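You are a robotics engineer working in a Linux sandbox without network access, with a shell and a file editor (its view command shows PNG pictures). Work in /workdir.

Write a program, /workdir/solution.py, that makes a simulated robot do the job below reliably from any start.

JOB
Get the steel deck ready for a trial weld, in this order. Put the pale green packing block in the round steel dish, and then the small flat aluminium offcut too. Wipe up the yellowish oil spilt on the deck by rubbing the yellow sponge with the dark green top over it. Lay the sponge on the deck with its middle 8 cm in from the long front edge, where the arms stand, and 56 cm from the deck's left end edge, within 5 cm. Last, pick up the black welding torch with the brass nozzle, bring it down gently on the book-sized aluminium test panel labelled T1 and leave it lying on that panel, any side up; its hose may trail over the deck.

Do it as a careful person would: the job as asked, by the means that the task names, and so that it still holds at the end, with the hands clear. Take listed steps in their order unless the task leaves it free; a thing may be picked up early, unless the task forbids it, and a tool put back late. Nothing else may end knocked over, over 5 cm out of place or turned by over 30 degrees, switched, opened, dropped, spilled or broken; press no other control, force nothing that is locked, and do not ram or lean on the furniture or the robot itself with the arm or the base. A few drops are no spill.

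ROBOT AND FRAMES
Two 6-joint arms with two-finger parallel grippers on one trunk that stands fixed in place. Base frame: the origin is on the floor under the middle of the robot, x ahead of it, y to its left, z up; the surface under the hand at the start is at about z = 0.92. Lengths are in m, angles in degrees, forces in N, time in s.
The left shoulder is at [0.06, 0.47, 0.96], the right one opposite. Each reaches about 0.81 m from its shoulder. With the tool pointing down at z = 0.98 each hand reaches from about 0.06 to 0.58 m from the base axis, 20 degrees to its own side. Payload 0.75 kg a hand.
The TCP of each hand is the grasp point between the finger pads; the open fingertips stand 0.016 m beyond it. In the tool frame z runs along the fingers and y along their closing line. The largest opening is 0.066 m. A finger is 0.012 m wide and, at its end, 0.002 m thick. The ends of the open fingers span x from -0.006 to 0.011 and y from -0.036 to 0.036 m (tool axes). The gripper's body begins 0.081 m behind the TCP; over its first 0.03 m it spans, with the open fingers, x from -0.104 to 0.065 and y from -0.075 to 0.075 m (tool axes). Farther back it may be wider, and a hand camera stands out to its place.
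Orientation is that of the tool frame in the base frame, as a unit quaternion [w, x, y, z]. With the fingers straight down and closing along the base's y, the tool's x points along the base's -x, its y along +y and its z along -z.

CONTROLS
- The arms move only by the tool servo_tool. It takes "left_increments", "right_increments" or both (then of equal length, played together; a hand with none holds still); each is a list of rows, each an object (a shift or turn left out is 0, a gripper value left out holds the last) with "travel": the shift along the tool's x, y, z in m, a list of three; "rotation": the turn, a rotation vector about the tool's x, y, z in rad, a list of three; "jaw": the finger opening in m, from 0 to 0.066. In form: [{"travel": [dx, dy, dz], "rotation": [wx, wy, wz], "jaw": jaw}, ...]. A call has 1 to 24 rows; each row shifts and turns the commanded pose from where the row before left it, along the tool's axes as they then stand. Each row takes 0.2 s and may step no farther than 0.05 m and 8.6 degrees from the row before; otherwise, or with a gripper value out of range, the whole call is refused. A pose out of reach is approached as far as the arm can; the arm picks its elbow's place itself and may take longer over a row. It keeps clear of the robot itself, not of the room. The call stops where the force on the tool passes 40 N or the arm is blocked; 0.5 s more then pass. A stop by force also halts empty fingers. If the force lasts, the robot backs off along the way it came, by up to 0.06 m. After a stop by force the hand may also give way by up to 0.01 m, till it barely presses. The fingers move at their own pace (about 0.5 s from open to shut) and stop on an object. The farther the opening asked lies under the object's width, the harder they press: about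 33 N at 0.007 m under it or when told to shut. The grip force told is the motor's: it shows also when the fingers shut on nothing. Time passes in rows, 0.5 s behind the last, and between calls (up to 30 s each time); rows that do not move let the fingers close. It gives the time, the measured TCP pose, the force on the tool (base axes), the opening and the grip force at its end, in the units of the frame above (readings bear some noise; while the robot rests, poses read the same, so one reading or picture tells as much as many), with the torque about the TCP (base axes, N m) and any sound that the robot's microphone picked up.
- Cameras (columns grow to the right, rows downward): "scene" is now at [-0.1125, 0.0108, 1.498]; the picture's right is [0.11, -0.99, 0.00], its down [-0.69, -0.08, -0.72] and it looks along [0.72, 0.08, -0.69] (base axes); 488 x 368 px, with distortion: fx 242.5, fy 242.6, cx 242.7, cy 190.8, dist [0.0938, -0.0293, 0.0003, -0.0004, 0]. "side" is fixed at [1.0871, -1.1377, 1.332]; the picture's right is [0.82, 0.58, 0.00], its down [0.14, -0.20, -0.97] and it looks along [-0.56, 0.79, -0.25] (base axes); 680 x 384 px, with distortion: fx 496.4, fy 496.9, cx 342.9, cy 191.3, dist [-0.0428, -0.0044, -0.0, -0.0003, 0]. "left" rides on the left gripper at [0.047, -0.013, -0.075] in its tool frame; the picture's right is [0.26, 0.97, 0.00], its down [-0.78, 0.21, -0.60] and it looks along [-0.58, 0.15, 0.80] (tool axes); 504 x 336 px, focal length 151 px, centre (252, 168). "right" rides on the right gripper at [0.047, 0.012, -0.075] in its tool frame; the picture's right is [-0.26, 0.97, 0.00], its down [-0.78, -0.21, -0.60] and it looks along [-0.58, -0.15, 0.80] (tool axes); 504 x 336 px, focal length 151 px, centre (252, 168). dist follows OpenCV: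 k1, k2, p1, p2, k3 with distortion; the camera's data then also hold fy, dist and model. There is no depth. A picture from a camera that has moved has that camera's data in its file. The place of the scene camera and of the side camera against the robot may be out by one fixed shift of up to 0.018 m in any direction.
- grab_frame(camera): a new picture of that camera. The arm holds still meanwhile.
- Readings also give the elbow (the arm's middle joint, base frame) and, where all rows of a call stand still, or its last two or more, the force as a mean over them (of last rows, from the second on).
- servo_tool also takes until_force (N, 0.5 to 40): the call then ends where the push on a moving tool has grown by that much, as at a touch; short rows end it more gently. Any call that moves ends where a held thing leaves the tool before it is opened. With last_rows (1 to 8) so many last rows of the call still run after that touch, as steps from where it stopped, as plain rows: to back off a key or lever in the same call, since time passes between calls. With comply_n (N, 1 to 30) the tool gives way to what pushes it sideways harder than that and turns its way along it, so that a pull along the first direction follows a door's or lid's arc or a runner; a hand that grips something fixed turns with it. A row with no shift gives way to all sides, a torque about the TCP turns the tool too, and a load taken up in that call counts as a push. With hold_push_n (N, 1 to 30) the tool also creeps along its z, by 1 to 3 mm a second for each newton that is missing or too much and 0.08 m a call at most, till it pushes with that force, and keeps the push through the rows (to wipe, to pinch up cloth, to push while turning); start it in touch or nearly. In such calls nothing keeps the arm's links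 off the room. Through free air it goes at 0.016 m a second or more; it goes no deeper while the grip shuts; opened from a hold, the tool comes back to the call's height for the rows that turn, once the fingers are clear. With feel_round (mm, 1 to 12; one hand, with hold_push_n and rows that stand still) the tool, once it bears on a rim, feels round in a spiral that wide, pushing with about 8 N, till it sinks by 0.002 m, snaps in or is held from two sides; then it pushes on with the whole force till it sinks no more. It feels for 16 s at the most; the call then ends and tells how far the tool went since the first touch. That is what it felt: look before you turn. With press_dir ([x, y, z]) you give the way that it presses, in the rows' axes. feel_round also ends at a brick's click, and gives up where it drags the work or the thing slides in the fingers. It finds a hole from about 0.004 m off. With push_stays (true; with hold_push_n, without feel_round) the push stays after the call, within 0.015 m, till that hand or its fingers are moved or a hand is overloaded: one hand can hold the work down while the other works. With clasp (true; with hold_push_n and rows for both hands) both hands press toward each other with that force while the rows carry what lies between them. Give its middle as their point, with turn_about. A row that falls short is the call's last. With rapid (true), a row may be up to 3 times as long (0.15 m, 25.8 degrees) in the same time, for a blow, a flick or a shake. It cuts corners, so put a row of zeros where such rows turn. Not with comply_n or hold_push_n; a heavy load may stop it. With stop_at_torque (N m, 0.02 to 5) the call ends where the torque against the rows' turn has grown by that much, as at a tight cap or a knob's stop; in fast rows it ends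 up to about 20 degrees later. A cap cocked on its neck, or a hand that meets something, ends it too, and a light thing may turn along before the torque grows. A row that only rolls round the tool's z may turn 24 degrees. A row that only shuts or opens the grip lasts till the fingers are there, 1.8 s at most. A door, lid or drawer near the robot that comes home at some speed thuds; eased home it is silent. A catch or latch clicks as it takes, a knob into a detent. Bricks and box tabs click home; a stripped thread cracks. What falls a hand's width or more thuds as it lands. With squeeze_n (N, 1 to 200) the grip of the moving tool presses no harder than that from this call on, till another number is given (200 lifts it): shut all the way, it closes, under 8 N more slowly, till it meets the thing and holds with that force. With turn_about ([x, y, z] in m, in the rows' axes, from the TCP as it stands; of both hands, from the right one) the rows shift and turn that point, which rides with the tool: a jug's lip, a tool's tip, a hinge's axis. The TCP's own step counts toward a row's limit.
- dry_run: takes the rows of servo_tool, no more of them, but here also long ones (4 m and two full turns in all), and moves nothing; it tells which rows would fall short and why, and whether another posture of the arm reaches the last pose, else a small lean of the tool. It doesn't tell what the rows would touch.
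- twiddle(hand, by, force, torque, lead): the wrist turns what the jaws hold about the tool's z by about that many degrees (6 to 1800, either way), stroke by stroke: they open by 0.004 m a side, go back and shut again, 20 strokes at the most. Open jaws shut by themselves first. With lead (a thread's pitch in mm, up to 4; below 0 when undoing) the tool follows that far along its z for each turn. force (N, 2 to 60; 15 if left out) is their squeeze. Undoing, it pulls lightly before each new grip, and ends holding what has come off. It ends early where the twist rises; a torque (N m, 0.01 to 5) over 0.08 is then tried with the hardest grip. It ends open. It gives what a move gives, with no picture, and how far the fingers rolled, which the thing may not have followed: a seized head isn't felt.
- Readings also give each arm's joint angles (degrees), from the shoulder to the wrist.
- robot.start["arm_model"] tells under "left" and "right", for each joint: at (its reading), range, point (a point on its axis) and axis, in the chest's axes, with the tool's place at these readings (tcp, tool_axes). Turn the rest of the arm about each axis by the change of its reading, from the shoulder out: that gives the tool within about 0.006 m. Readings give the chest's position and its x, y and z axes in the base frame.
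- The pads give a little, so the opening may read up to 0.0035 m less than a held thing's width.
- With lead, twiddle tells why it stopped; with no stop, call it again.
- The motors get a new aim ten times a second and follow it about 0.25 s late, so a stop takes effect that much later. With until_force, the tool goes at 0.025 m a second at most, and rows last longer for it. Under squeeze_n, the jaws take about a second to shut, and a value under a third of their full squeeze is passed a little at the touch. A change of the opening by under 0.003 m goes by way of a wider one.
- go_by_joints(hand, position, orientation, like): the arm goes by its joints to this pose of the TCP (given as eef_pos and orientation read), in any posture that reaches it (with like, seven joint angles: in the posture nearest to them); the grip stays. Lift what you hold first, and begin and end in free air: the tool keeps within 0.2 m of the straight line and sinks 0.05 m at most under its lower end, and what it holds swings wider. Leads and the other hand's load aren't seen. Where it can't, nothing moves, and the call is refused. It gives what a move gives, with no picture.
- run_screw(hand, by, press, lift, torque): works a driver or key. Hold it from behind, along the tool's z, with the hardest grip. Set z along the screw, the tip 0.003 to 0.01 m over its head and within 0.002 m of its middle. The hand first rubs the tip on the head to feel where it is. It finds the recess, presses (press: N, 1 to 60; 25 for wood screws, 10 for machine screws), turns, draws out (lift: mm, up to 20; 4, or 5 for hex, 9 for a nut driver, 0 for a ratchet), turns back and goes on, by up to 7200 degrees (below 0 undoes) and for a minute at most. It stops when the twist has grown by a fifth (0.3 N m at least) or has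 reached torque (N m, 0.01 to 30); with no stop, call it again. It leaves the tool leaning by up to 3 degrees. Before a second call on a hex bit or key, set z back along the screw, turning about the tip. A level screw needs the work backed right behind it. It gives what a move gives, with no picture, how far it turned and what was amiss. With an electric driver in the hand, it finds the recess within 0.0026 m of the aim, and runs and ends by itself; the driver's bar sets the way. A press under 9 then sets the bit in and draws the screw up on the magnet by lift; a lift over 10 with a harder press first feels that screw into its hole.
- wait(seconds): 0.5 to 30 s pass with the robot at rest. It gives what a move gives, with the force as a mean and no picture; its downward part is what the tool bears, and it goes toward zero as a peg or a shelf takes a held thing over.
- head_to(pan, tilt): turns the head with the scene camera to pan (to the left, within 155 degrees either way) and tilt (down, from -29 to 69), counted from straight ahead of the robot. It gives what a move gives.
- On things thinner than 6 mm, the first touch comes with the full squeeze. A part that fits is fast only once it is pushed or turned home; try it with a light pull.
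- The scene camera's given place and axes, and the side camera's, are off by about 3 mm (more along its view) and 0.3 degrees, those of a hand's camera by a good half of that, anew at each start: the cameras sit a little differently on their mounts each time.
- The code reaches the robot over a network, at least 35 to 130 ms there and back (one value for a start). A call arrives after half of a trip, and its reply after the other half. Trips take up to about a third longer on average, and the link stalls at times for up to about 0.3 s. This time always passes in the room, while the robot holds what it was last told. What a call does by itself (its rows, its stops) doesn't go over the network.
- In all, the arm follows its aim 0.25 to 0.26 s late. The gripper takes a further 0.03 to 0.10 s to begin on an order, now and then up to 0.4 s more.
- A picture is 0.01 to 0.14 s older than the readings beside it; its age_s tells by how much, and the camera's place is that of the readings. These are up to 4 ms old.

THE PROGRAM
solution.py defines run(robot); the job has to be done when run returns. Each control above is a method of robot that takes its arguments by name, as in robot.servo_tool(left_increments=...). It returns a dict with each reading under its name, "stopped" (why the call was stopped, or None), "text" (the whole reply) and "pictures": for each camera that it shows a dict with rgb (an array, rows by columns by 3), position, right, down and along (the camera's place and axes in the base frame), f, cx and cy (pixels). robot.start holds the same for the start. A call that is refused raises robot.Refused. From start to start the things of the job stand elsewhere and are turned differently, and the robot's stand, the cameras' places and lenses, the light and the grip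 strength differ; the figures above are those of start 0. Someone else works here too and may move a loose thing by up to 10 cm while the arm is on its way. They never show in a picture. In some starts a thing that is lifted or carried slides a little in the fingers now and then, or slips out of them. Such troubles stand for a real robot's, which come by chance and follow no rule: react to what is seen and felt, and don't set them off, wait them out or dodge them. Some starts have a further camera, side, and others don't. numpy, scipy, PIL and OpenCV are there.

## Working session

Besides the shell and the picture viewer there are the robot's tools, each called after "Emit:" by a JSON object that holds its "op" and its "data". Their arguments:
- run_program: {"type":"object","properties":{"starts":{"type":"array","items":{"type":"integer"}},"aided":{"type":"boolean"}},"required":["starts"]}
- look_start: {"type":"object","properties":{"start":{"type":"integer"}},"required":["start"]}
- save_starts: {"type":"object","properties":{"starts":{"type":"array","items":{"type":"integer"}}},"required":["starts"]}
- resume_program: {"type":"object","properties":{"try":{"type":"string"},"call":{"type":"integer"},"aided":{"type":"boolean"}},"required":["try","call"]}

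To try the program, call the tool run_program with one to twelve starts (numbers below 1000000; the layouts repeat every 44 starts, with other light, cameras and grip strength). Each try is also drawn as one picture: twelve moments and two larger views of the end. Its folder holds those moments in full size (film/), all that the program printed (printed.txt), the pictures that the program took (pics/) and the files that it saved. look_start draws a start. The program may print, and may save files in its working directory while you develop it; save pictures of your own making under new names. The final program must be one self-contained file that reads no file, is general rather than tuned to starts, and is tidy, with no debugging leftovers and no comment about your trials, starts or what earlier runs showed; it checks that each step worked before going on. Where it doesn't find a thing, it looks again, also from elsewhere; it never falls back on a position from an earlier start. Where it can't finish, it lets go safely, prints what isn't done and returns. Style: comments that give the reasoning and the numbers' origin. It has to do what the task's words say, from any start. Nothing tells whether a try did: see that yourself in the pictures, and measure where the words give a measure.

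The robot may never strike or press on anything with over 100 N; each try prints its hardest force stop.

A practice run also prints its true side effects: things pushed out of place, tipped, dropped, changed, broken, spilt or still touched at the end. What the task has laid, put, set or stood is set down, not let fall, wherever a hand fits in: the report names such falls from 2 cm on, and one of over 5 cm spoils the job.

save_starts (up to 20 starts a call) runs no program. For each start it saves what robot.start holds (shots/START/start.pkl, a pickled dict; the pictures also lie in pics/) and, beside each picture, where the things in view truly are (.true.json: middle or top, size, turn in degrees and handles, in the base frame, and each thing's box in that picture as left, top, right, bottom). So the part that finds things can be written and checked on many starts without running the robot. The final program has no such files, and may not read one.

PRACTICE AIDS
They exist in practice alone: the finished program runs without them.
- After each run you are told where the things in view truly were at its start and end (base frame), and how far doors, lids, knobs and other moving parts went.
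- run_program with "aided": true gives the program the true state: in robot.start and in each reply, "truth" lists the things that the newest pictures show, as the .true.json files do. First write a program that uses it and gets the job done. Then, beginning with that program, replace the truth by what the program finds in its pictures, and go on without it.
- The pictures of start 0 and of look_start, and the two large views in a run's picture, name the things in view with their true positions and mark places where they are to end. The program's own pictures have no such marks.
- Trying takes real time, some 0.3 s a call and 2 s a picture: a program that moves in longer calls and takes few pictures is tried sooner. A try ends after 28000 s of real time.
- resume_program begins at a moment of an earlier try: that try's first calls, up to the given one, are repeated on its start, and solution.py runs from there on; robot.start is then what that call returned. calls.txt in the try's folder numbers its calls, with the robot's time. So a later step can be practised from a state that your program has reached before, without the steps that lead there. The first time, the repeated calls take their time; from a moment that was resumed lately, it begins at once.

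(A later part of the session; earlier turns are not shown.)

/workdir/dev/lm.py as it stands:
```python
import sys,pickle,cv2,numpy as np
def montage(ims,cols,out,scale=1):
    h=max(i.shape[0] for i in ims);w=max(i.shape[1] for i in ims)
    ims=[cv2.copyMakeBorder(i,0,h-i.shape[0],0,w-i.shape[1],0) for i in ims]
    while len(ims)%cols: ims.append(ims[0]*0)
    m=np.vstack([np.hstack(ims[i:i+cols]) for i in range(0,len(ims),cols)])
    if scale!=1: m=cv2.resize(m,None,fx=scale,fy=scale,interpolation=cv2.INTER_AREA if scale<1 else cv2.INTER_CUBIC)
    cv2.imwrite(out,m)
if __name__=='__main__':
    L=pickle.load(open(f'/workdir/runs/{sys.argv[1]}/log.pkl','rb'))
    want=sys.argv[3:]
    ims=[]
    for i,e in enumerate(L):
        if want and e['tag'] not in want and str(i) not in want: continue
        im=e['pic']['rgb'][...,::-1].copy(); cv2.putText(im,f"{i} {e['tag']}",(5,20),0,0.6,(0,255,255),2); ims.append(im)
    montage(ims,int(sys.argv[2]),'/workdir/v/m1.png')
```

Emit:
{"op": "run_program", "data": {"starts": [2026,2031,2035,2038,2042,2045,2049,2053,2058,2065]}}

```text
start 2026: the program ran to its end; ended at 378 s after 282 calls; force stops 1, the hardest at 40 N; side effects: none; picture: runs/033_start2026/film.png
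truly, at the start (base frame, m): packing block middle [0.47, -0.479, 0.95], turned 91.0 degrees; steel parts dish middle [0.355, 0.084, 0.941], turned -162.0 degrees; aluminium offcut middle [0.468, -0.369, 0.945], turned 91.0 degrees; sponge middle [0.59, -0.011, 0.936]; steel deck top [0.62, -0.3, 0.92], turned -90.0 degrees; welding torch middle [0.691, -0.442, 0.938], turned -90.0 degrees; aluminium test panel middle [0.449, -0.419, 0.931], turned 91.0 degrees; pliers middle [0.392, 0.299, 0.928], turned -90.0 degrees; gas nozzle middle [0.59, -0.352, 0.93], turned -90.0 degrees
truly, at the end (base frame, m): packing block middle [0.376, 0.076, 0.942], turned -114.0 degrees; steel parts dish middle [0.354, 0.085, 0.941], turned -162.0 degrees; aluminium offcut middle [0.325, 0.084, 0.937], turned 50.0 degrees; sponge middle [0.332, -0.124, 0.936]; steel deck top [0.62, -0.3, 0.92], turned -90.0 degrees; welding torch middle [0.43, -0.488, 0.951], turned -88.0 degrees; aluminium test panel middle [0.45, -0.418, 0.931], turned 91.0 degrees; gas nozzle middle [0.329, -0.397, 0.942], turned -90.0 degrees; torch trigger middle [0.451, -0.499, 0.954], slid to -0.0 (shut 0.0, open 0.005); pliers middle [0.392, 0.299, 0.928], turned -90.0 degrees
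truly, parts that move: torch trigger slides from 0 (shut) to 5 (open) mm: -0 at the start, -0 to -0 on the way, -0 at the end; spray bottle trigger turns from 0 (shut) to 20 (open) degrees: -0 at the start, -0 to -0 on the way, -0 at the end
Trying again: the block has moved
All done.

start 2031: the program ran to its end; ended at 707 s after 507 calls; force stops 0; side effects: none; picture: runs/033_start2031/film.png
truly, at the start (base frame, m): packing block middle [0.37, -0.268, 0.95], turned -83.0 degrees; steel parts dish middle [0.34, 0.25, 0.941], turned -6.0 degrees; aluminium offcut middle [0.383, -0.377, 0.945], turned -83.0 degrees; sponge middle [0.543, 0.116, 0.936]; steel deck top [0.57, -0.15, 0.92], turned -90.0 degrees; welding torch middle [0.641, -0.292, 0.938], turned -90.0 degrees; aluminium test panel middle [0.397, -0.325, 0.931], turned -83.0 degrees; gas nozzle middle [0.54, -0.202, 0.93], turned -90.0 degrees; torch trigger middle [0.662, -0.303, 0.939], slid to -0.0 (shut 0.0, open 0.005); pliers middle [0.342, 0.449, 0.928], turned -90.0 degrees
truly, at the end (base frame, m): packing block middle [0.328, 0.235, 0.942], turned -43.0 degrees; steel parts dish middle [0.34, 0.25, 0.941], turned -6.0 degrees; aluminium offcut middle [0.359, 0.27, 0.937], turned -40.0 degrees; sponge middle [0.289, 0.047, 0.936]; steel deck top [0.57, -0.15, 0.92], turned -90.0 degrees; welding torch middle [0.405, -0.403, 0.951], turned -78.0 degrees; aluminium test panel middle [0.406, -0.322, 0.931], turned -81.0 degrees; pliers middle [0.342, 0.449, 0.928], turned -90.0 degrees; gas nozzle middle [0.289, -0.332, 0.944], turned -80.0 degrees; torch trigger middle [0.428, -0.409, 0.954], slid to -0.0 (shut 0.0, open 0.005)
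truly, parts that move: torch trigger slides from 0 (shut) to 5 (open) mm: -0 at the start, -0 to -0 on the way, -0 at the end; spray bottle trigger turns from 0 (shut) to 20 (open) degrees: -0 at the start, -0 to -0 on the way, -0 at the end
Trying again: the right hand lost its grip
Trying again: the block isn't where it was
Trying again: the block isn't where it was
Trying again: the block isn't where it was
Trying again: the block isn't where it was
Trying again: the block isn't where it was
Trying again: the block isn't where it was
Trying again: the right hand lost its grip
Trying again: the right hand lost its grip
All done.

start 2035: the program ran to its end; ended at 410 s after 303 calls; force stops 0; side effects: none; picture: runs/033_start2035/film.png
truly, at the start (base frame, m): packing block middle [0.347, -0.242, 0.95], turned 110.0 degrees; steel parts dish middle [0.287, 0.202, 0.941], turned -90.0 degrees; aluminium offcut middle [0.31, -0.138, 0.945], turned 110.0 degrees; sponge middle [0.487, 0.296, 0.936]; steel deck top [0.57, -0.15, 0.92], turned -90.0 degrees; welding torch middle [0.641, -0.292, 0.938], turned -90.0 degrees; aluminium test panel middle [0.308, -0.192, 0.931], turned 110.0 degrees; gas nozzle middle [0.541, -0.201, 0.93], turned -90.0 degrees; torch trigger middle [0.663, -0.302, 0.939], slid to -0.0 (shut 0.0, open 0.005); pliers middle [0.342, 0.449, 0.928], turned -90.0 degrees
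truly, at the end (base frame, m): packing block middle [0.3, 0.215, 0.942], turned 139.0 degrees; steel parts dish middle [0.287, 0.202, 0.941], turned -90.0 degrees; aluminium offcut middle [0.273, 0.18, 0.937], turned 138.0 degrees; sponge middle [0.296, 0.043, 0.936]; steel deck top [0.57, -0.15, 0.92], turned -90.0 degrees; welding torch middle [0.33, -0.263, 0.952], turned -74.0 degrees; aluminium test panel middle [0.308, -0.192, 0.931], turned 110.0 degrees; pliers middle [0.342, 0.449, 0.928], turned -90.0 degrees; torch trigger middle [0.353, -0.268, 0.954], slid to -0.0 (shut 0.0, open 0.005); gas nozzle middle [0.21, -0.199, 0.949], turned -77.0 degrees; torch hose middle [0.653, -0.539, 0.939]
truly, parts that move: torch trigger slides from 0 (shut) to 5 (open) mm: -0 at the start, -0 to -0 on the way, -0 at the end; spray bottle trigger turns from 0 (shut) to 20 (open) degrees: -0 at the start, -0 to -0 on the way, -0 at the end
All done.

start 2038: the program ran to its end; ended at 429 s after 316 calls; force stops 2, the hardest at 40 N; side effects: none; picture: runs/033_start2038/film.png
truly, at the start (base frame, m): packing block middle [0.364, -0.252, 0.95], turned -115.0 degrees; steel parts dish middle [0.296, 0.083, 0.941], turned 172.0 degrees; aluminium offcut middle [0.318, -0.352, 0.945], turned -115.0 degrees; sponge middle [0.436, 0.051, 0.936]; steel deck top [0.57, -0.25, 0.92], turned -90.0 degrees; welding torch middle [0.641, -0.392, 0.938], turned -90.0 degrees; aluminium test panel middle [0.357, -0.315, 0.931], turned -115.0 degrees; gas nozzle middle [0.541, -0.301, 0.93], turned -90.0 degrees; pliers middle [0.342, 0.349, 0.928], turned -90.0 degrees; torch trigger middle [0.663, -0.402, 0.939], slid to -0.0 (shut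 0.0, open 0.005)
truly, at the end (base frame, m): packing block middle [0.272, 0.086, 0.942], turned -103.0 degrees; steel parts dish middle [0.296, 0.084, 0.941], turned 173.0 degrees; aluminium offcut middle [0.321, 0.085, 0.937], turned -100.0 degrees; sponge middle [0.301, -0.07, 0.936]; steel deck top [0.57, -0.25, 0.92], turned -90.0 degrees; welding torch middle [0.336, -0.348, 0.955], turned -138.0 degrees; aluminium test panel middle [0.358, -0.302, 0.931], turned -115.0 degrees; torch trigger middle [0.343, -0.371, 0.956], slid to -0.0 (shut 0.0, open 0.005); pliers middle [0.342, 0.349, 0.928], turned -90.0 degrees; gas nozzle middle [0.338, -0.213, 0.954], turned -138.0 degrees; torch hose middle [0.431, -0.709, 0.94]
truly, parts that move: torch trigger slides from 0 (shut) to 5 (open) mm: -0 at the start, -0 to -0 on the way, -0 at the end; spray bottle trigger turns from 0 (shut) to 20 (open) degrees: -0 at the start, -0 to -0 on the way, -0 at the end
Trying again: the fingers have a poor hold of the nozzle
All done.

start 2042: the program ran to its end; ended at 725 s after 491 calls; force stops 0; side effects: none; picture: runs/033_start2042/film.png
truly, at the start (base frame, m): packing block middle [0.345, -0.313, 0.95], turned -85.0 degrees; steel parts dish middle [0.308, 0.044, 0.941], turned -73.0 degrees; aluminium offcut middle [0.356, -0.423, 0.945], turned -85.0 degrees; sponge middle [0.48, 0.05, 0.936]; steel deck top [0.57, -0.3, 0.92], turned -90.0 degrees; welding torch middle [0.641, -0.442, 0.938], turned -90.0 degrees; aluminium test panel middle [0.371, -0.371, 0.931], turned -85.0 degrees; pliers middle [0.342, 0.299, 0.928], turned -90.0 degrees; gas nozzle middle [0.54, -0.352, 0.93], turned -90.0 degrees; torch trigger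 middle [0.662, -0.453, 0.939], slid to -0.0 (shut 0.0, open 0.005); scouring pad middle [0.66, 0.19, 0.925], turned -78.0 degrees
truly, at the end (base frame, m): packing block middle [0.268, 0.045, 0.942], turned -106.0 degrees; steel parts dish middle [0.275, 0.063, 0.941], turned -81.0 degrees; aluminium offcut middle [0.313, 0.056, 0.937], turned -106.0 degrees; sponge middle [0.294, -0.099, 0.936]; steel deck top [0.57, -0.3, 0.92], turned -90.0 degrees; welding torch middle [0.361, -0.433, 0.951], turned -89.0 degrees; aluminium test panel middle [0.371, -0.371, 0.931], turned -84.0 degrees; torch trigger middle [0.383, -0.444, 0.954], slid to -0.0 (shut 0.0, open 0.005); gas nozzle middle [0.262, -0.342, 0.946], turned -90.0 degrees; pliers middle [0.342, 0.299, 0.928], turned -90.0 degrees
truly, parts that move: torch trigger slides from 0 (shut) to 5 (open) mm: -0 at the start, -0 to -0 on the way, -0 at the end; spray bottle trigger turns from 0 (shut) to 20 (open) degrees: -0 at the start, -0 to -0 on the way, -0 at the end
Trying again: the block has moved
Trying again: the right hand lost its grip
Trying again: the block isn't where it was
Trying again: the block isn't where it was
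Trying again: the block isn't where it was
Trying again: the block isn't where it was
Trying again: the block isn't where it was
Trying again: the block isn't where it was
Trying again: the block isn't where it was
Trying again: the block isn't where it was
Trying again: the block isn't where it was
Trying again: the block isn't where it was
All done.

start 2045: the program ran to its end; ended at 431 s after 309 calls; force stops 0; side effects: none; picture: runs/033_start2045/film.png
truly, at the start (base frame, m): packing block middle [0.284, -0.236, 0.95], turned 23.0 degrees; steel parts dish middle [0.341, 0.237, 0.941], turned -129.0 degrees; aluminium offcut middle [0.386, -0.193, 0.945], turned 23.0 degrees; sponge middle [0.514, 0.257, 0.936]; steel deck top [0.57, -0.15, 0.92], turned -90.0 degrees; welding torch middle [0.641, -0.292, 0.938], turned -90.0 degrees; aluminium test panel middle [0.332, -0.194, 0.931], turned 23.0 degrees; gas nozzle middle [0.541, -0.201, 0.93], turned -90.0 degrees; pliers middle [0.342, 0.449, 0.928], turned -90.0 degrees
truly, at the end (base frame, m): packing block middle [0.351, 0.24, 0.942], turned 135.0 degrees; steel parts dish middle [0.342, 0.235, 0.941], turned -131.0 degrees; aluminium offcut middle [0.316, 0.207, 0.937], turned 136.0 degrees; sponge middle [0.28, 0.025, 0.936]; steel deck top [0.57, -0.15, 0.92], turned -90.0 degrees; welding torch middle [0.373, -0.234, 0.955], turned -51.0 degrees; aluminium test panel middle [0.335, -0.202, 0.931], turned 21.0 degrees; pliers middle [0.342, 0.449, 0.928], turned -90.0 degrees; gas nozzle middle [0.237, -0.225, 0.954], turned -52.0 degrees; torch trigger middle [0.396, -0.229, 0.957], slid to -0.0 (shut 0.0, open 0.005)
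truly, parts that move: torch trigger slides from 0 (shut) to 5 (open) mm: -0 at the start, -0 to -0 on the way, -0 at the end; spray bottle trigger turns from 0 (shut) to 20 (open) degrees: -0 at the start, -0 to -0 on the way, -0 at the end
All done.

start 2049: the program ran to its end; ended at 418 s after 318 calls; force stops 0; side effects: none; picture: runs/033_start2049/film.png
truly, at the start (base frame, m): packing block middle [0.327, -0.209, 0.95], turned -91.0 degrees; steel parts dish middle [0.307, 0.106, 0.941], turned -150.0 degrees; aluminium offcut middle [0.326, -0.319, 0.945], turned -91.0 degrees; sponge middle [0.521, 0.113, 0.936]; steel deck top [0.57, -0.25, 0.92], turned -90.0 degrees; welding torch middle [0.641, -0.392, 0.938], turned -90.0 degrees; aluminium test panel middle [0.347, -0.269, 0.931], turned -91.0 degrees; gas nozzle middle [0.541, -0.301, 0.93], turned -90.0 degrees; pliers middle [0.342, 0.349, 0.928], turned -90.0 degrees
truly, at the end (base frame, m): packing block middle [0.305, 0.091, 0.942], turned -125.0 degrees; steel parts dish middle [0.305, 0.105, 0.941], turned -151.0 degrees; aluminium offcut middle [0.273, 0.124, 0.937], turned -118.0 degrees; sponge middle [0.29, -0.055, 0.936]; steel deck top [0.57, -0.25, 0.92], turned -90.0 degrees; welding torch middle [0.33, -0.322, 0.955], turned -113.0 degrees; aluminium test panel middle [0.336, -0.269, 0.931], turned -93.0 degrees; torch trigger middle [0.346, -0.34, 0.956], slid to -0.0 (shut 0.0, open 0.005); pliers middle [0.342, 0.349, 0.928], turned -90.0 degrees; gas nozzle middle [0.276, -0.198, 0.953], turned -114.0 degrees; torch hose middle [0.494, -0.686, 0.94]
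truly, parts that move: torch trigger slides from 0 (shut) to 5 (open) mm: -0 at the start, -0 to -0 on the way, -0 at the end; spray bottle trigger turns from 0 (shut) to 20 (open) degrees: -0 at the start, -0 to -0 on the way, -0 at the end
Trying again: the right hand lost its grip
Trying again: the right hand lost its grip
All done.

start 2053: the program ran to its end; ended at 600 s after 409 calls; force stops 0; side effects: shim block tipped; picture: runs/033_start2053/film.png
truly, at the start (base frame, m): packing block middle [0.283, -0.243, 0.95], turned -60.0 degrees; steel parts dish middle [0.335, 0.161, 0.941], turned -94.0 degrees; aluminium offcut middle [0.339, -0.338, 0.945], turned -60.0 degrees; sponge middle [0.561, 0.074, 0.936]; steel deck top [0.57, -0.25, 0.92], turned -90.0 degrees; welding torch middle [0.641, -0.392, 0.938], turned -90.0 degrees; aluminium test panel middle [0.331, -0.285, 0.931], turned -60.0 degrees; pliers middle [0.342, 0.349, 0.928], turned -90.0 degrees; gas nozzle middle [0.541, -0.301, 0.93], turned -90.0 degrees; scouring pad middle [0.66, 0.24, 0.925], turned -78.0 degrees; torch trigger middle [0.663, -0.402, 0.939], slid to -0.0 (shut 0.0, open 0.005)
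truly, at the end (base frame, m): packing block middle [0.337, 0.179, 0.942], turned 139.0 degrees; steel parts dish middle [0.335, 0.161, 0.941], turned -94.0 degrees; aluminium offcut middle [0.315, 0.136, 0.937], turned 138.0 degrees; sponge middle [0.278, -0.071, 0.936]; steel deck top [0.57, -0.25, 0.92], turned -90.0 degrees; welding torch middle [0.349, -0.341, 0.952], turned -72.0 degrees; aluminium test panel middle [0.335, -0.282, 0.931], turned -59.0 degrees; torch trigger middle [0.372, -0.345, 0.954], slid to -0.0 (shut 0.0, open 0.005); pliers middle [0.342, 0.349, 0.928], turned -90.0 degrees; gas nozzle middle [0.227, -0.282, 0.95], turned -74.0 degrees
truly, parts that move: torch trigger slides from 0 (shut) to 5 (open) mm: -0 at the start, -0 to -0 on the way, -0 at the end; spray bottle trigger turns from 0 (shut) to 20 (open) degrees: -0 at the start, -0 to -0 on the way, -0 at the end
Trying again: the block isn't where it was
Trying again: the block isn't where it was
Trying again: the block isn't where it was
All done.

start 2058: the program ran to its end; ended at 444 s after 317 calls; force stops 0; side effects: none; picture: runs/033_start2058/film.png
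truly, at the start (base frame, m): packing block middle [0.257, -0.331, 0.95], turned -4.0 degrees; steel parts dish middle [0.325, 0.248, 0.941], turned -33.0 degrees; aluminium offcut middle [0.366, -0.34, 0.945], turned -4.0 degrees; sponge middle [0.501, 0.309, 0.936]; steel deck top [0.57, -0.15, 0.92], turned -90.0 degrees; welding torch middle [0.641, -0.292, 0.938], turned -90.0 degrees; aluminium test panel middle [0.318, -0.316, 0.931], turned -4.0 degrees; gas nozzle middle [0.54, -0.202, 0.93], turned -90.0 degrees; pliers middle [0.342, 0.449, 0.928], turned -90.0 degrees; torch trigger middle [0.662, -0.303, 0.939], slid to -0.0 (shut 0.0, open 0.005)
truly, at the end (base frame, m): packing block middle [0.319, 0.245, 0.942], turned 141.0 degrees; steel parts dish middle [0.327, 0.25, 0.941], turned -34.0 degrees; aluminium offcut middle [0.356, 0.274, 0.937], turned 142.0 degrees; sponge middle [0.294, 0.06, 0.936]; steel deck top [0.57, -0.15, 0.92], turned -90.0 degrees; welding torch middle [0.352, -0.347, 0.955], turned -68.0 degrees; aluminium test panel middle [0.319, -0.306, 0.931], turned -3.0 degrees; pliers middle [0.342, 0.449, 0.928], turned -90.0 degrees; torch trigger middle [0.375, -0.349, 0.957], slid to -0.0 (shut 0.0, open 0.005); gas nozzle middle [0.225, -0.297, 0.954], turned -72.0 degrees
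truly, parts that move: torch trigger slides from 0 (shut) to 5 (open) mm: -0 at the start, -0 to -0 on the way, -0 at the end; spray bottle trigger turns from 0 (shut) to 20 (open) degrees: -0 at the start, -0 to -0 on the way, -0 at the end
All done.

start 2065: the program ran to its end; ended at 519 s after 389 calls; force stops 0; side effects: test panel was pushed out of place; picture: runs/033_start2065/film.png
truly, at the start (base frame, m): packing block middle [0.346, -0.269, 0.95], turned 60.0 degrees; steel parts dish middle [0.301, 0.241, 0.941], turned -120.0 degrees; aluminium offcut middle [0.401, -0.174, 0.945], turned 60.0 degrees; sponge middle [0.476, 0.299, 0.936]; steel deck top [0.57, -0.15, 0.92], turned -90.0 degrees; welding torch middle [0.641, -0.292, 0.938], turned -90.0 degrees; aluminium test panel middle [0.359, -0.207, 0.931], turned 60.0 degrees; gas nozzle middle [0.541, -0.201, 0.93], turned -90.0 degrees; pliers middle [0.342, 0.449, 0.928], turned -90.0 degrees
truly, at the end (base frame, m): packing block middle [0.317, 0.263, 0.942], turned 136.0 degrees; steel parts dish middle [0.301, 0.241, 0.941], turned -120.0 degrees; aluminium offcut middle [0.293, 0.227, 0.937], turned 137.0 degrees; sponge middle [0.294, 0.04, 0.936]; steel deck top [0.57, -0.15, 0.92], turned -90.0 degrees; welding torch middle [0.392, -0.281, 0.953], turned -111.0 degrees; aluminium test panel middle [0.412, -0.22, 0.931], turned 80.0 degrees; pliers middle [0.342, 0.449, 0.928], turned -90.0 degrees; torch trigger middle [0.408, -0.299, 0.955], slid to -0.0 (shut 0.0, open 0.005); torch hose middle [0.535, -0.593, 0.94]; gas nozzle middle [0.334, -0.158, 0.95], turned -112.0 degrees
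truly, parts that move: torch trigger slides from 0 (shut) to 5 (open) mm: -0 at the start, -0 to -0 on the way, -0 at the end; spray bottle trigger turns from 0 (shut) to 20 (open) degrees: -0 at the start, -0 to -0 on the way, -0 at the end
All done.
```

View /workdir/runs/033_start2053/film.png

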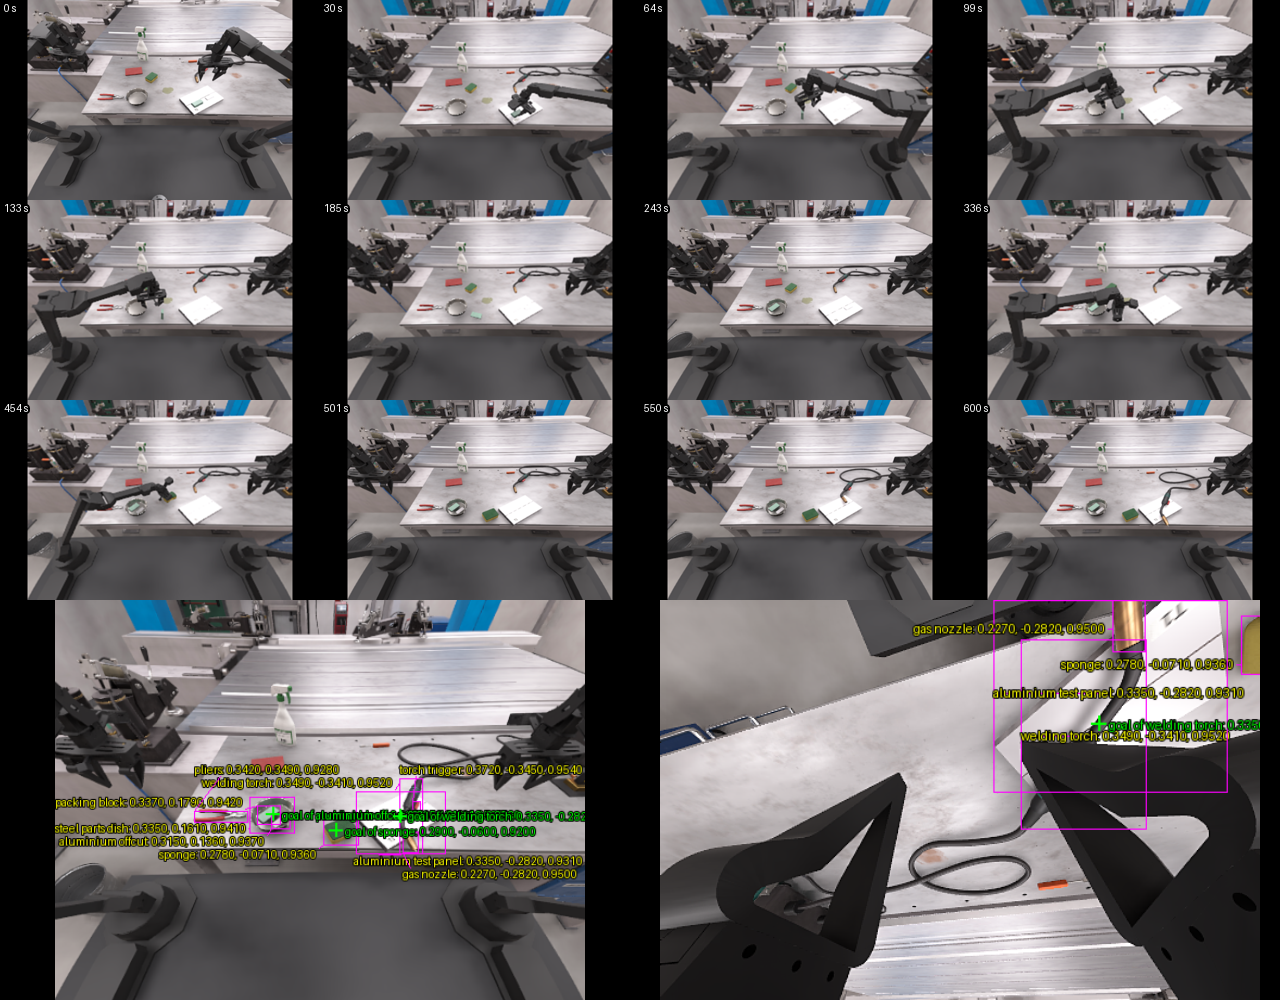

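View /workdir/runs/033_start2065/film.png

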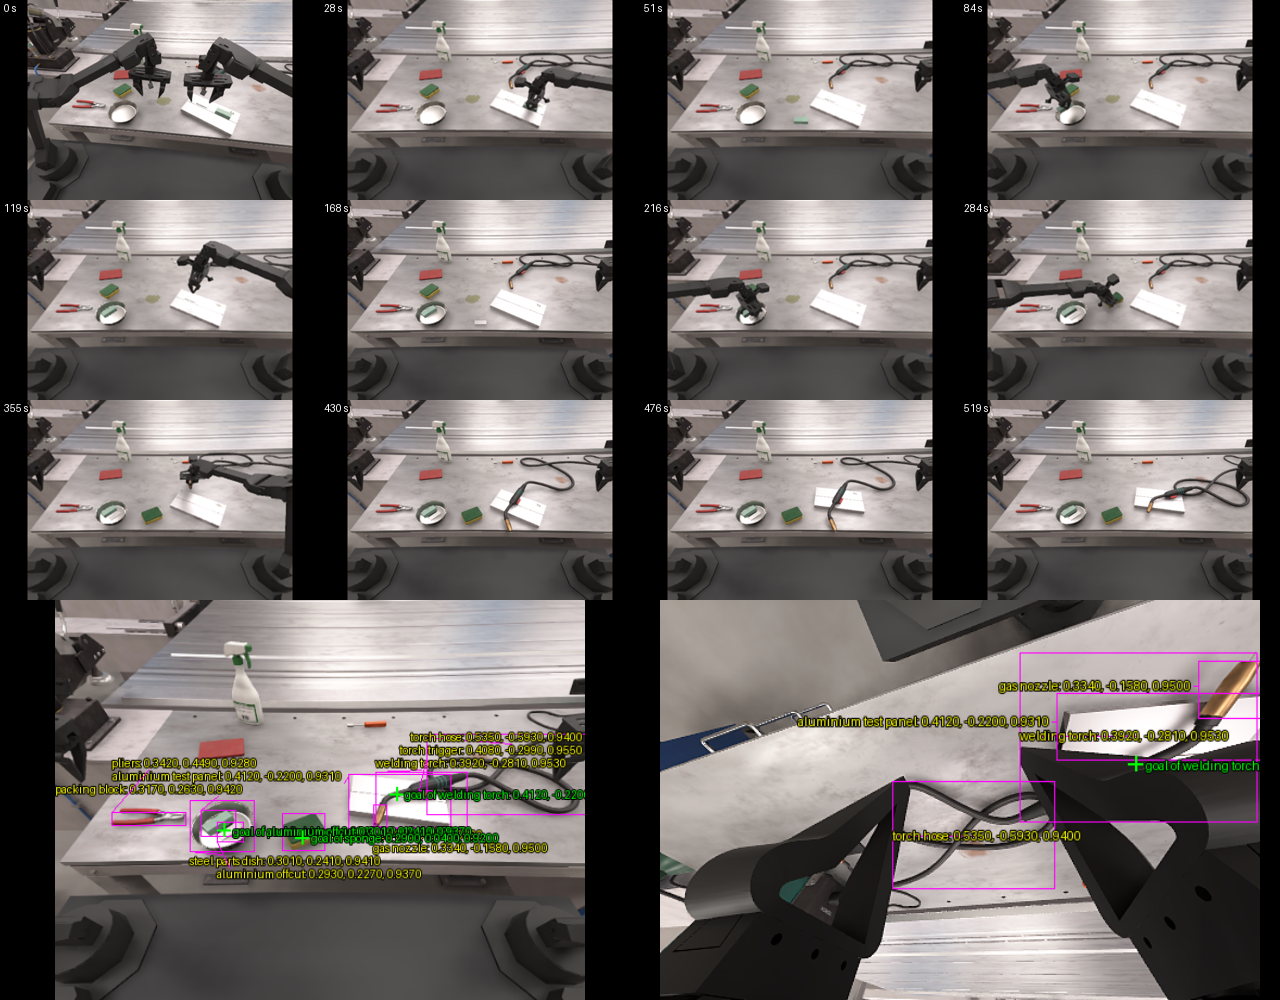

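```bash
cd /workdir; cat dev/pm.py; ls runs/033_start2053 runs/033_start2053/pics | head -150; cat runs/033_start2053/calls.txt | cut -c1-150 | head -200
```

```text
# pm.py COLS run:a,b,c  -> montage of the run's own pictures by number prefix
import sys,cv2,glob
from lm import montage
ims=[]
for a in sys.argv[2:]:
    r,i=a.split(':')
    for k in i.split(','):
        f=glob.glob(f'/workdir/runs/{r}/pics/{int(k):03d}_*.png')[0]
        im=cv2.imread(f)
        if 'scene' in f: im=cv2.resize(im[90:270,110:380],(504,336),interpolation=cv2.INTER_CUBIC)
        cv2.putText(im,f"{r[-6:]} {f.split('/')[-1]}",(5,20),0,0.6,(0,255,255),2);ims.append(im)
montage(ims,int(sys.argv[1]),'/workdir/v/m1.png')
runs/033_start2053:
calls.txt
film
film.png
pics
printed.txt
solution.py

runs/033_start2053/pics:
000_left.json
000_left.png
000_right.json
000_right.png
000_scene.json
000_scene.png
000_side.json
000_side.png
007_scene.json
007_scene.png
009_scene.json
009_scene.png
013_right.json
013_right.png
016_right.json
016_right.png
050_scene.json
050_scene.png
054_right.json
054_right.png
061_left.json
061_left.png
065_left.json
065_left.png
076_scene.json
076_scene.png
080_left.json
080_left.png
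084_left.json
084_left.png
087_left.json
087_left.png
097_scene.json
097_scene.png
101_right.json
101_right.png
107_left.json
107_left.png
117_scene.json
117_scene.png
121_left.json
121_left.png
127_right.json
127_right.png
149_scene.json
149_scene.png
153_left.json
153_left.png
157_left.json
157_left.png
177_left.json
177_left.png
192_left.json
192_left.png
197_scene.json
197_scene.png
200_right.json
200_right.png
204_right.json
204_right.png
206_right.json
206_right.png
237_scene.json
237_scene.png
240_left.json
240_left.png
245_left.json
245_left.png
262_left.json
262_left.png
278_left.json
278_left.png
283_scene.json
283_scene.png
286_left.json
286_left.png
290_left.json
290_left.png
339_scene.json
339_scene.png
365_scene.json
365_scene.png
367_scene.json
367_scene.png
370_right.json
370_right.png
374_right.json
374_right.png
406_scene.json
406_scene.png
409_right.json
409_right.png
411_right.json
411_right.png
450_scene.json
450_scene.png
1 1.4 s servo_tool
2 2.5 s go_by_joints
3 4.4 s servo_tool
4 5.3 s go_by_joints
5 6.5 s head_to
6 6.6 s grab_frame
7 8.3 s head_to
8 8.4 s grab_frame
9 17.8 s servo_tool
10 18.6 s servo_tool
11 18.7 s grab_frame
12 19.9 s servo_tool
13 20.8 s servo_tool
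14 20.9 s grab_frame
15 22.3 s servo_tool
16 23.1 s servo_tool
17 23.9 s servo_tool
18 24.8 s servo_tool
19 25.6 s servo_tool
20 26.4 s servo_tool
21 27.3 s servo_tool
22 29.8 s servo_tool
23 30.6 s servo_tool
24 32.7 s servo_tool
25 33.7 s servo_tool
26 38.3 s servo_tool
27 40.2 s servo_tool
28 41.8 s wait
29 42.6 s servo_tool
30 43.5 s servo_tool
31 44.3 s servo_tool
32 45.2 s servo_tool
33 47.1 s servo_tool
34 48.1 s servo_tool
35 49.8 s servo_tool
36 50.8 s servo_tool
37 51.9 s servo_tool
38 52.7 s servo_tool
39 55.8 s servo_tool
40 56.6 s go_by_joints
41 57.8 s head_to
42 57.9 s grab_frame
43 64.2 s servo_tool
44 65.0 s servo_tool
45 65.3 s grab_frame
46 69.7 s servo_tool
47 70.6 s go_by_joints
48 73.5 s servo_tool
49 74.9 s servo_tool
50 75.1 s grab_frame
51 76.8 s servo_tool
52 77.8 s servo_tool
53 79.1 s servo_tool
54 79.2 s grab_frame
55 80.6 s servo_tool
56 82.4 s servo_tool
57 83.5 s servo_tool
58 84.5 s servo_tool
59 85.8 s servo_tool
60 88.6 s servo_tool
61 89.5 s go_by_joints
62 90.6 s head_to
63 90.7 s grab_frame
64 99.2 s servo_tool
65 100.0 s servo_tool
66 100.2 s grab_frame
67 103.5 s servo_tool
68 104.7 s servo_tool
69 104.8 s grab_frame
70 106.1 s servo_tool
71 107.0 s servo_tool
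72 107.1 s grab_frame
73 108.1 s servo_tool
74 109.8 s servo_tool
75 110.8 s servo_tool
76 112.0 s servo_tool
77 115.7 s servo_tool
78 116.5 s go_by_joints
79 117.7 s head_to
80 117.8 s grab_frame
81 124.4 s servo_tool
82 125.3 s servo_tool
83 125.4 s grab_frame
84 129.7 s servo_tool
85 130.5 s go_by_joints
86 133.4 s servo_tool
87 134.9 s servo_tool
88 135.0 s grab_frame
89 136.3 s servo_tool
90 138.1 s servo_tool
91 139.2 s servo_tool
92 140.2 s servo_tool
93 141.5 s servo_tool
94 144.3 s servo_tool
95 145.1 s go_by_joints
96 146.3 s head_to
97 146.4 s grab_frame
98 154.8 s servo_tool
99 155.7 s servo_tool
100 155.9 s grab_frame
101 160.9 s servo_tool
102 161.8 s go_by_joints
103 164.8 s servo_tool
104 165.9 s servo_tool
105 166.0 s grab_frame
106 168.2 s servo_tool
107 169.0 s servo_tool
108 169.9 s servo_tool
109 170.7 s servo_tool
110 171.6 s servo_tool
111 172.4 s servo_tool
112 173.3 s servo_tool
113 174.2 s servo_tool
114 175.0 s servo_tool
115 176.2 s servo_tool
116 177.0 s servo_tool
117 177.9 s servo_tool
118 178.7 s servo_tool
119 180.2 s servo_tool
120 181.6 s servo_tool
121 182.5 s servo_tool
122 185.3 s servo_tool
123 186.1 s go_by_joints
124 187.4 s head_to
125 187.5 s grab_frame
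126 196.2 s servo_tool
127 197.5 s servo_tool
128 197.6 s grab_frame
129 199.2 s servo_tool
130 200.0 s servo_tool
131 200.8 s servo_tool
132 201.0 s grab_frame
133 203.1 s servo_tool
134 203.9 s servo_tool
135 204.8 s servo_tool
136 205.6 s servo_tool
137 206.5 s servo_tool
138 207.3 s servo_tool
139 208.2 s servo_tool
140 209.0 s servo_tool
141 209.9 s servo_tool
142 210.7 s servo_tool
143 213.7 s servo_tool
144 214.6 s servo_tool
145 216.4 s servo_tool
146 217.4 s servo_tool
147 220.0 s servo_tool
148 221.2 s servo_tool
149 223.6 s servo_tool
150 223.8 s grab_frame
151 224.7 s servo_tool
152 226.0 s servo_tool
153 226.8 s servo_tool
154 227.6 s servo_tool
155 228.5 s servo_tool
156 229.3 s servo_tool
157 230.2 s servo_tool
158 231.1 s servo_tool
159 231.9 s servo_tool
160 232.9 s servo_tool
161 234.6 s servo_tool
162 235.6 s servo_tool
163 236.9 s servo_tool
164 237.0 s grab_frame
165 238.5 s servo_tool
166 240.7 s servo_tool
167 241.5 s go_by_joints
168 242.7 s head_to
169 242.8 s grab_frame
170 248.9 s servo_tool
171 249.7 s servo_tool
172 249.8 s grab_frame
173 262.2 s servo_tool
174 263.0 s servo_tool
175 263.1 s grab_frame
176 271.4 s servo_tool
177 271.6 s grab_frame
178 280.3 s servo_tool
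179 281.1 s servo_tool
180 281.9 s servo_tool
181 282.8 s servo_tool
182 283.6 s servo_tool
183 284.5 s servo_tool
184 285.5 s servo_tool
185 286.4 s servo_tool
186 288.5 s servo_tool
187 289.6 s servo_tool
188 294.8 s servo_tool
189 296.4 s servo_tool
190 297.3 s servo_tool
191 298.1 s servo_tool
192 299.0 s servo_tool
193 299.8 s servo_tool
194 300.7 s servo_tool
195 301.5 s servo_tool
196 303.3 s servo_tool
197 304.7 s servo_tool
198 306.4 s servo_tool
199 307.4 s servo_tool
200 308.7 s servo_tool
```

```bash
cd /workdir/dev && python3 pm.py 4 033_start2053:9,13,16,50,54,61,65,76,80,84,87,97,101,107,117,121,127,149,153,157
```

```text
(no output)
```

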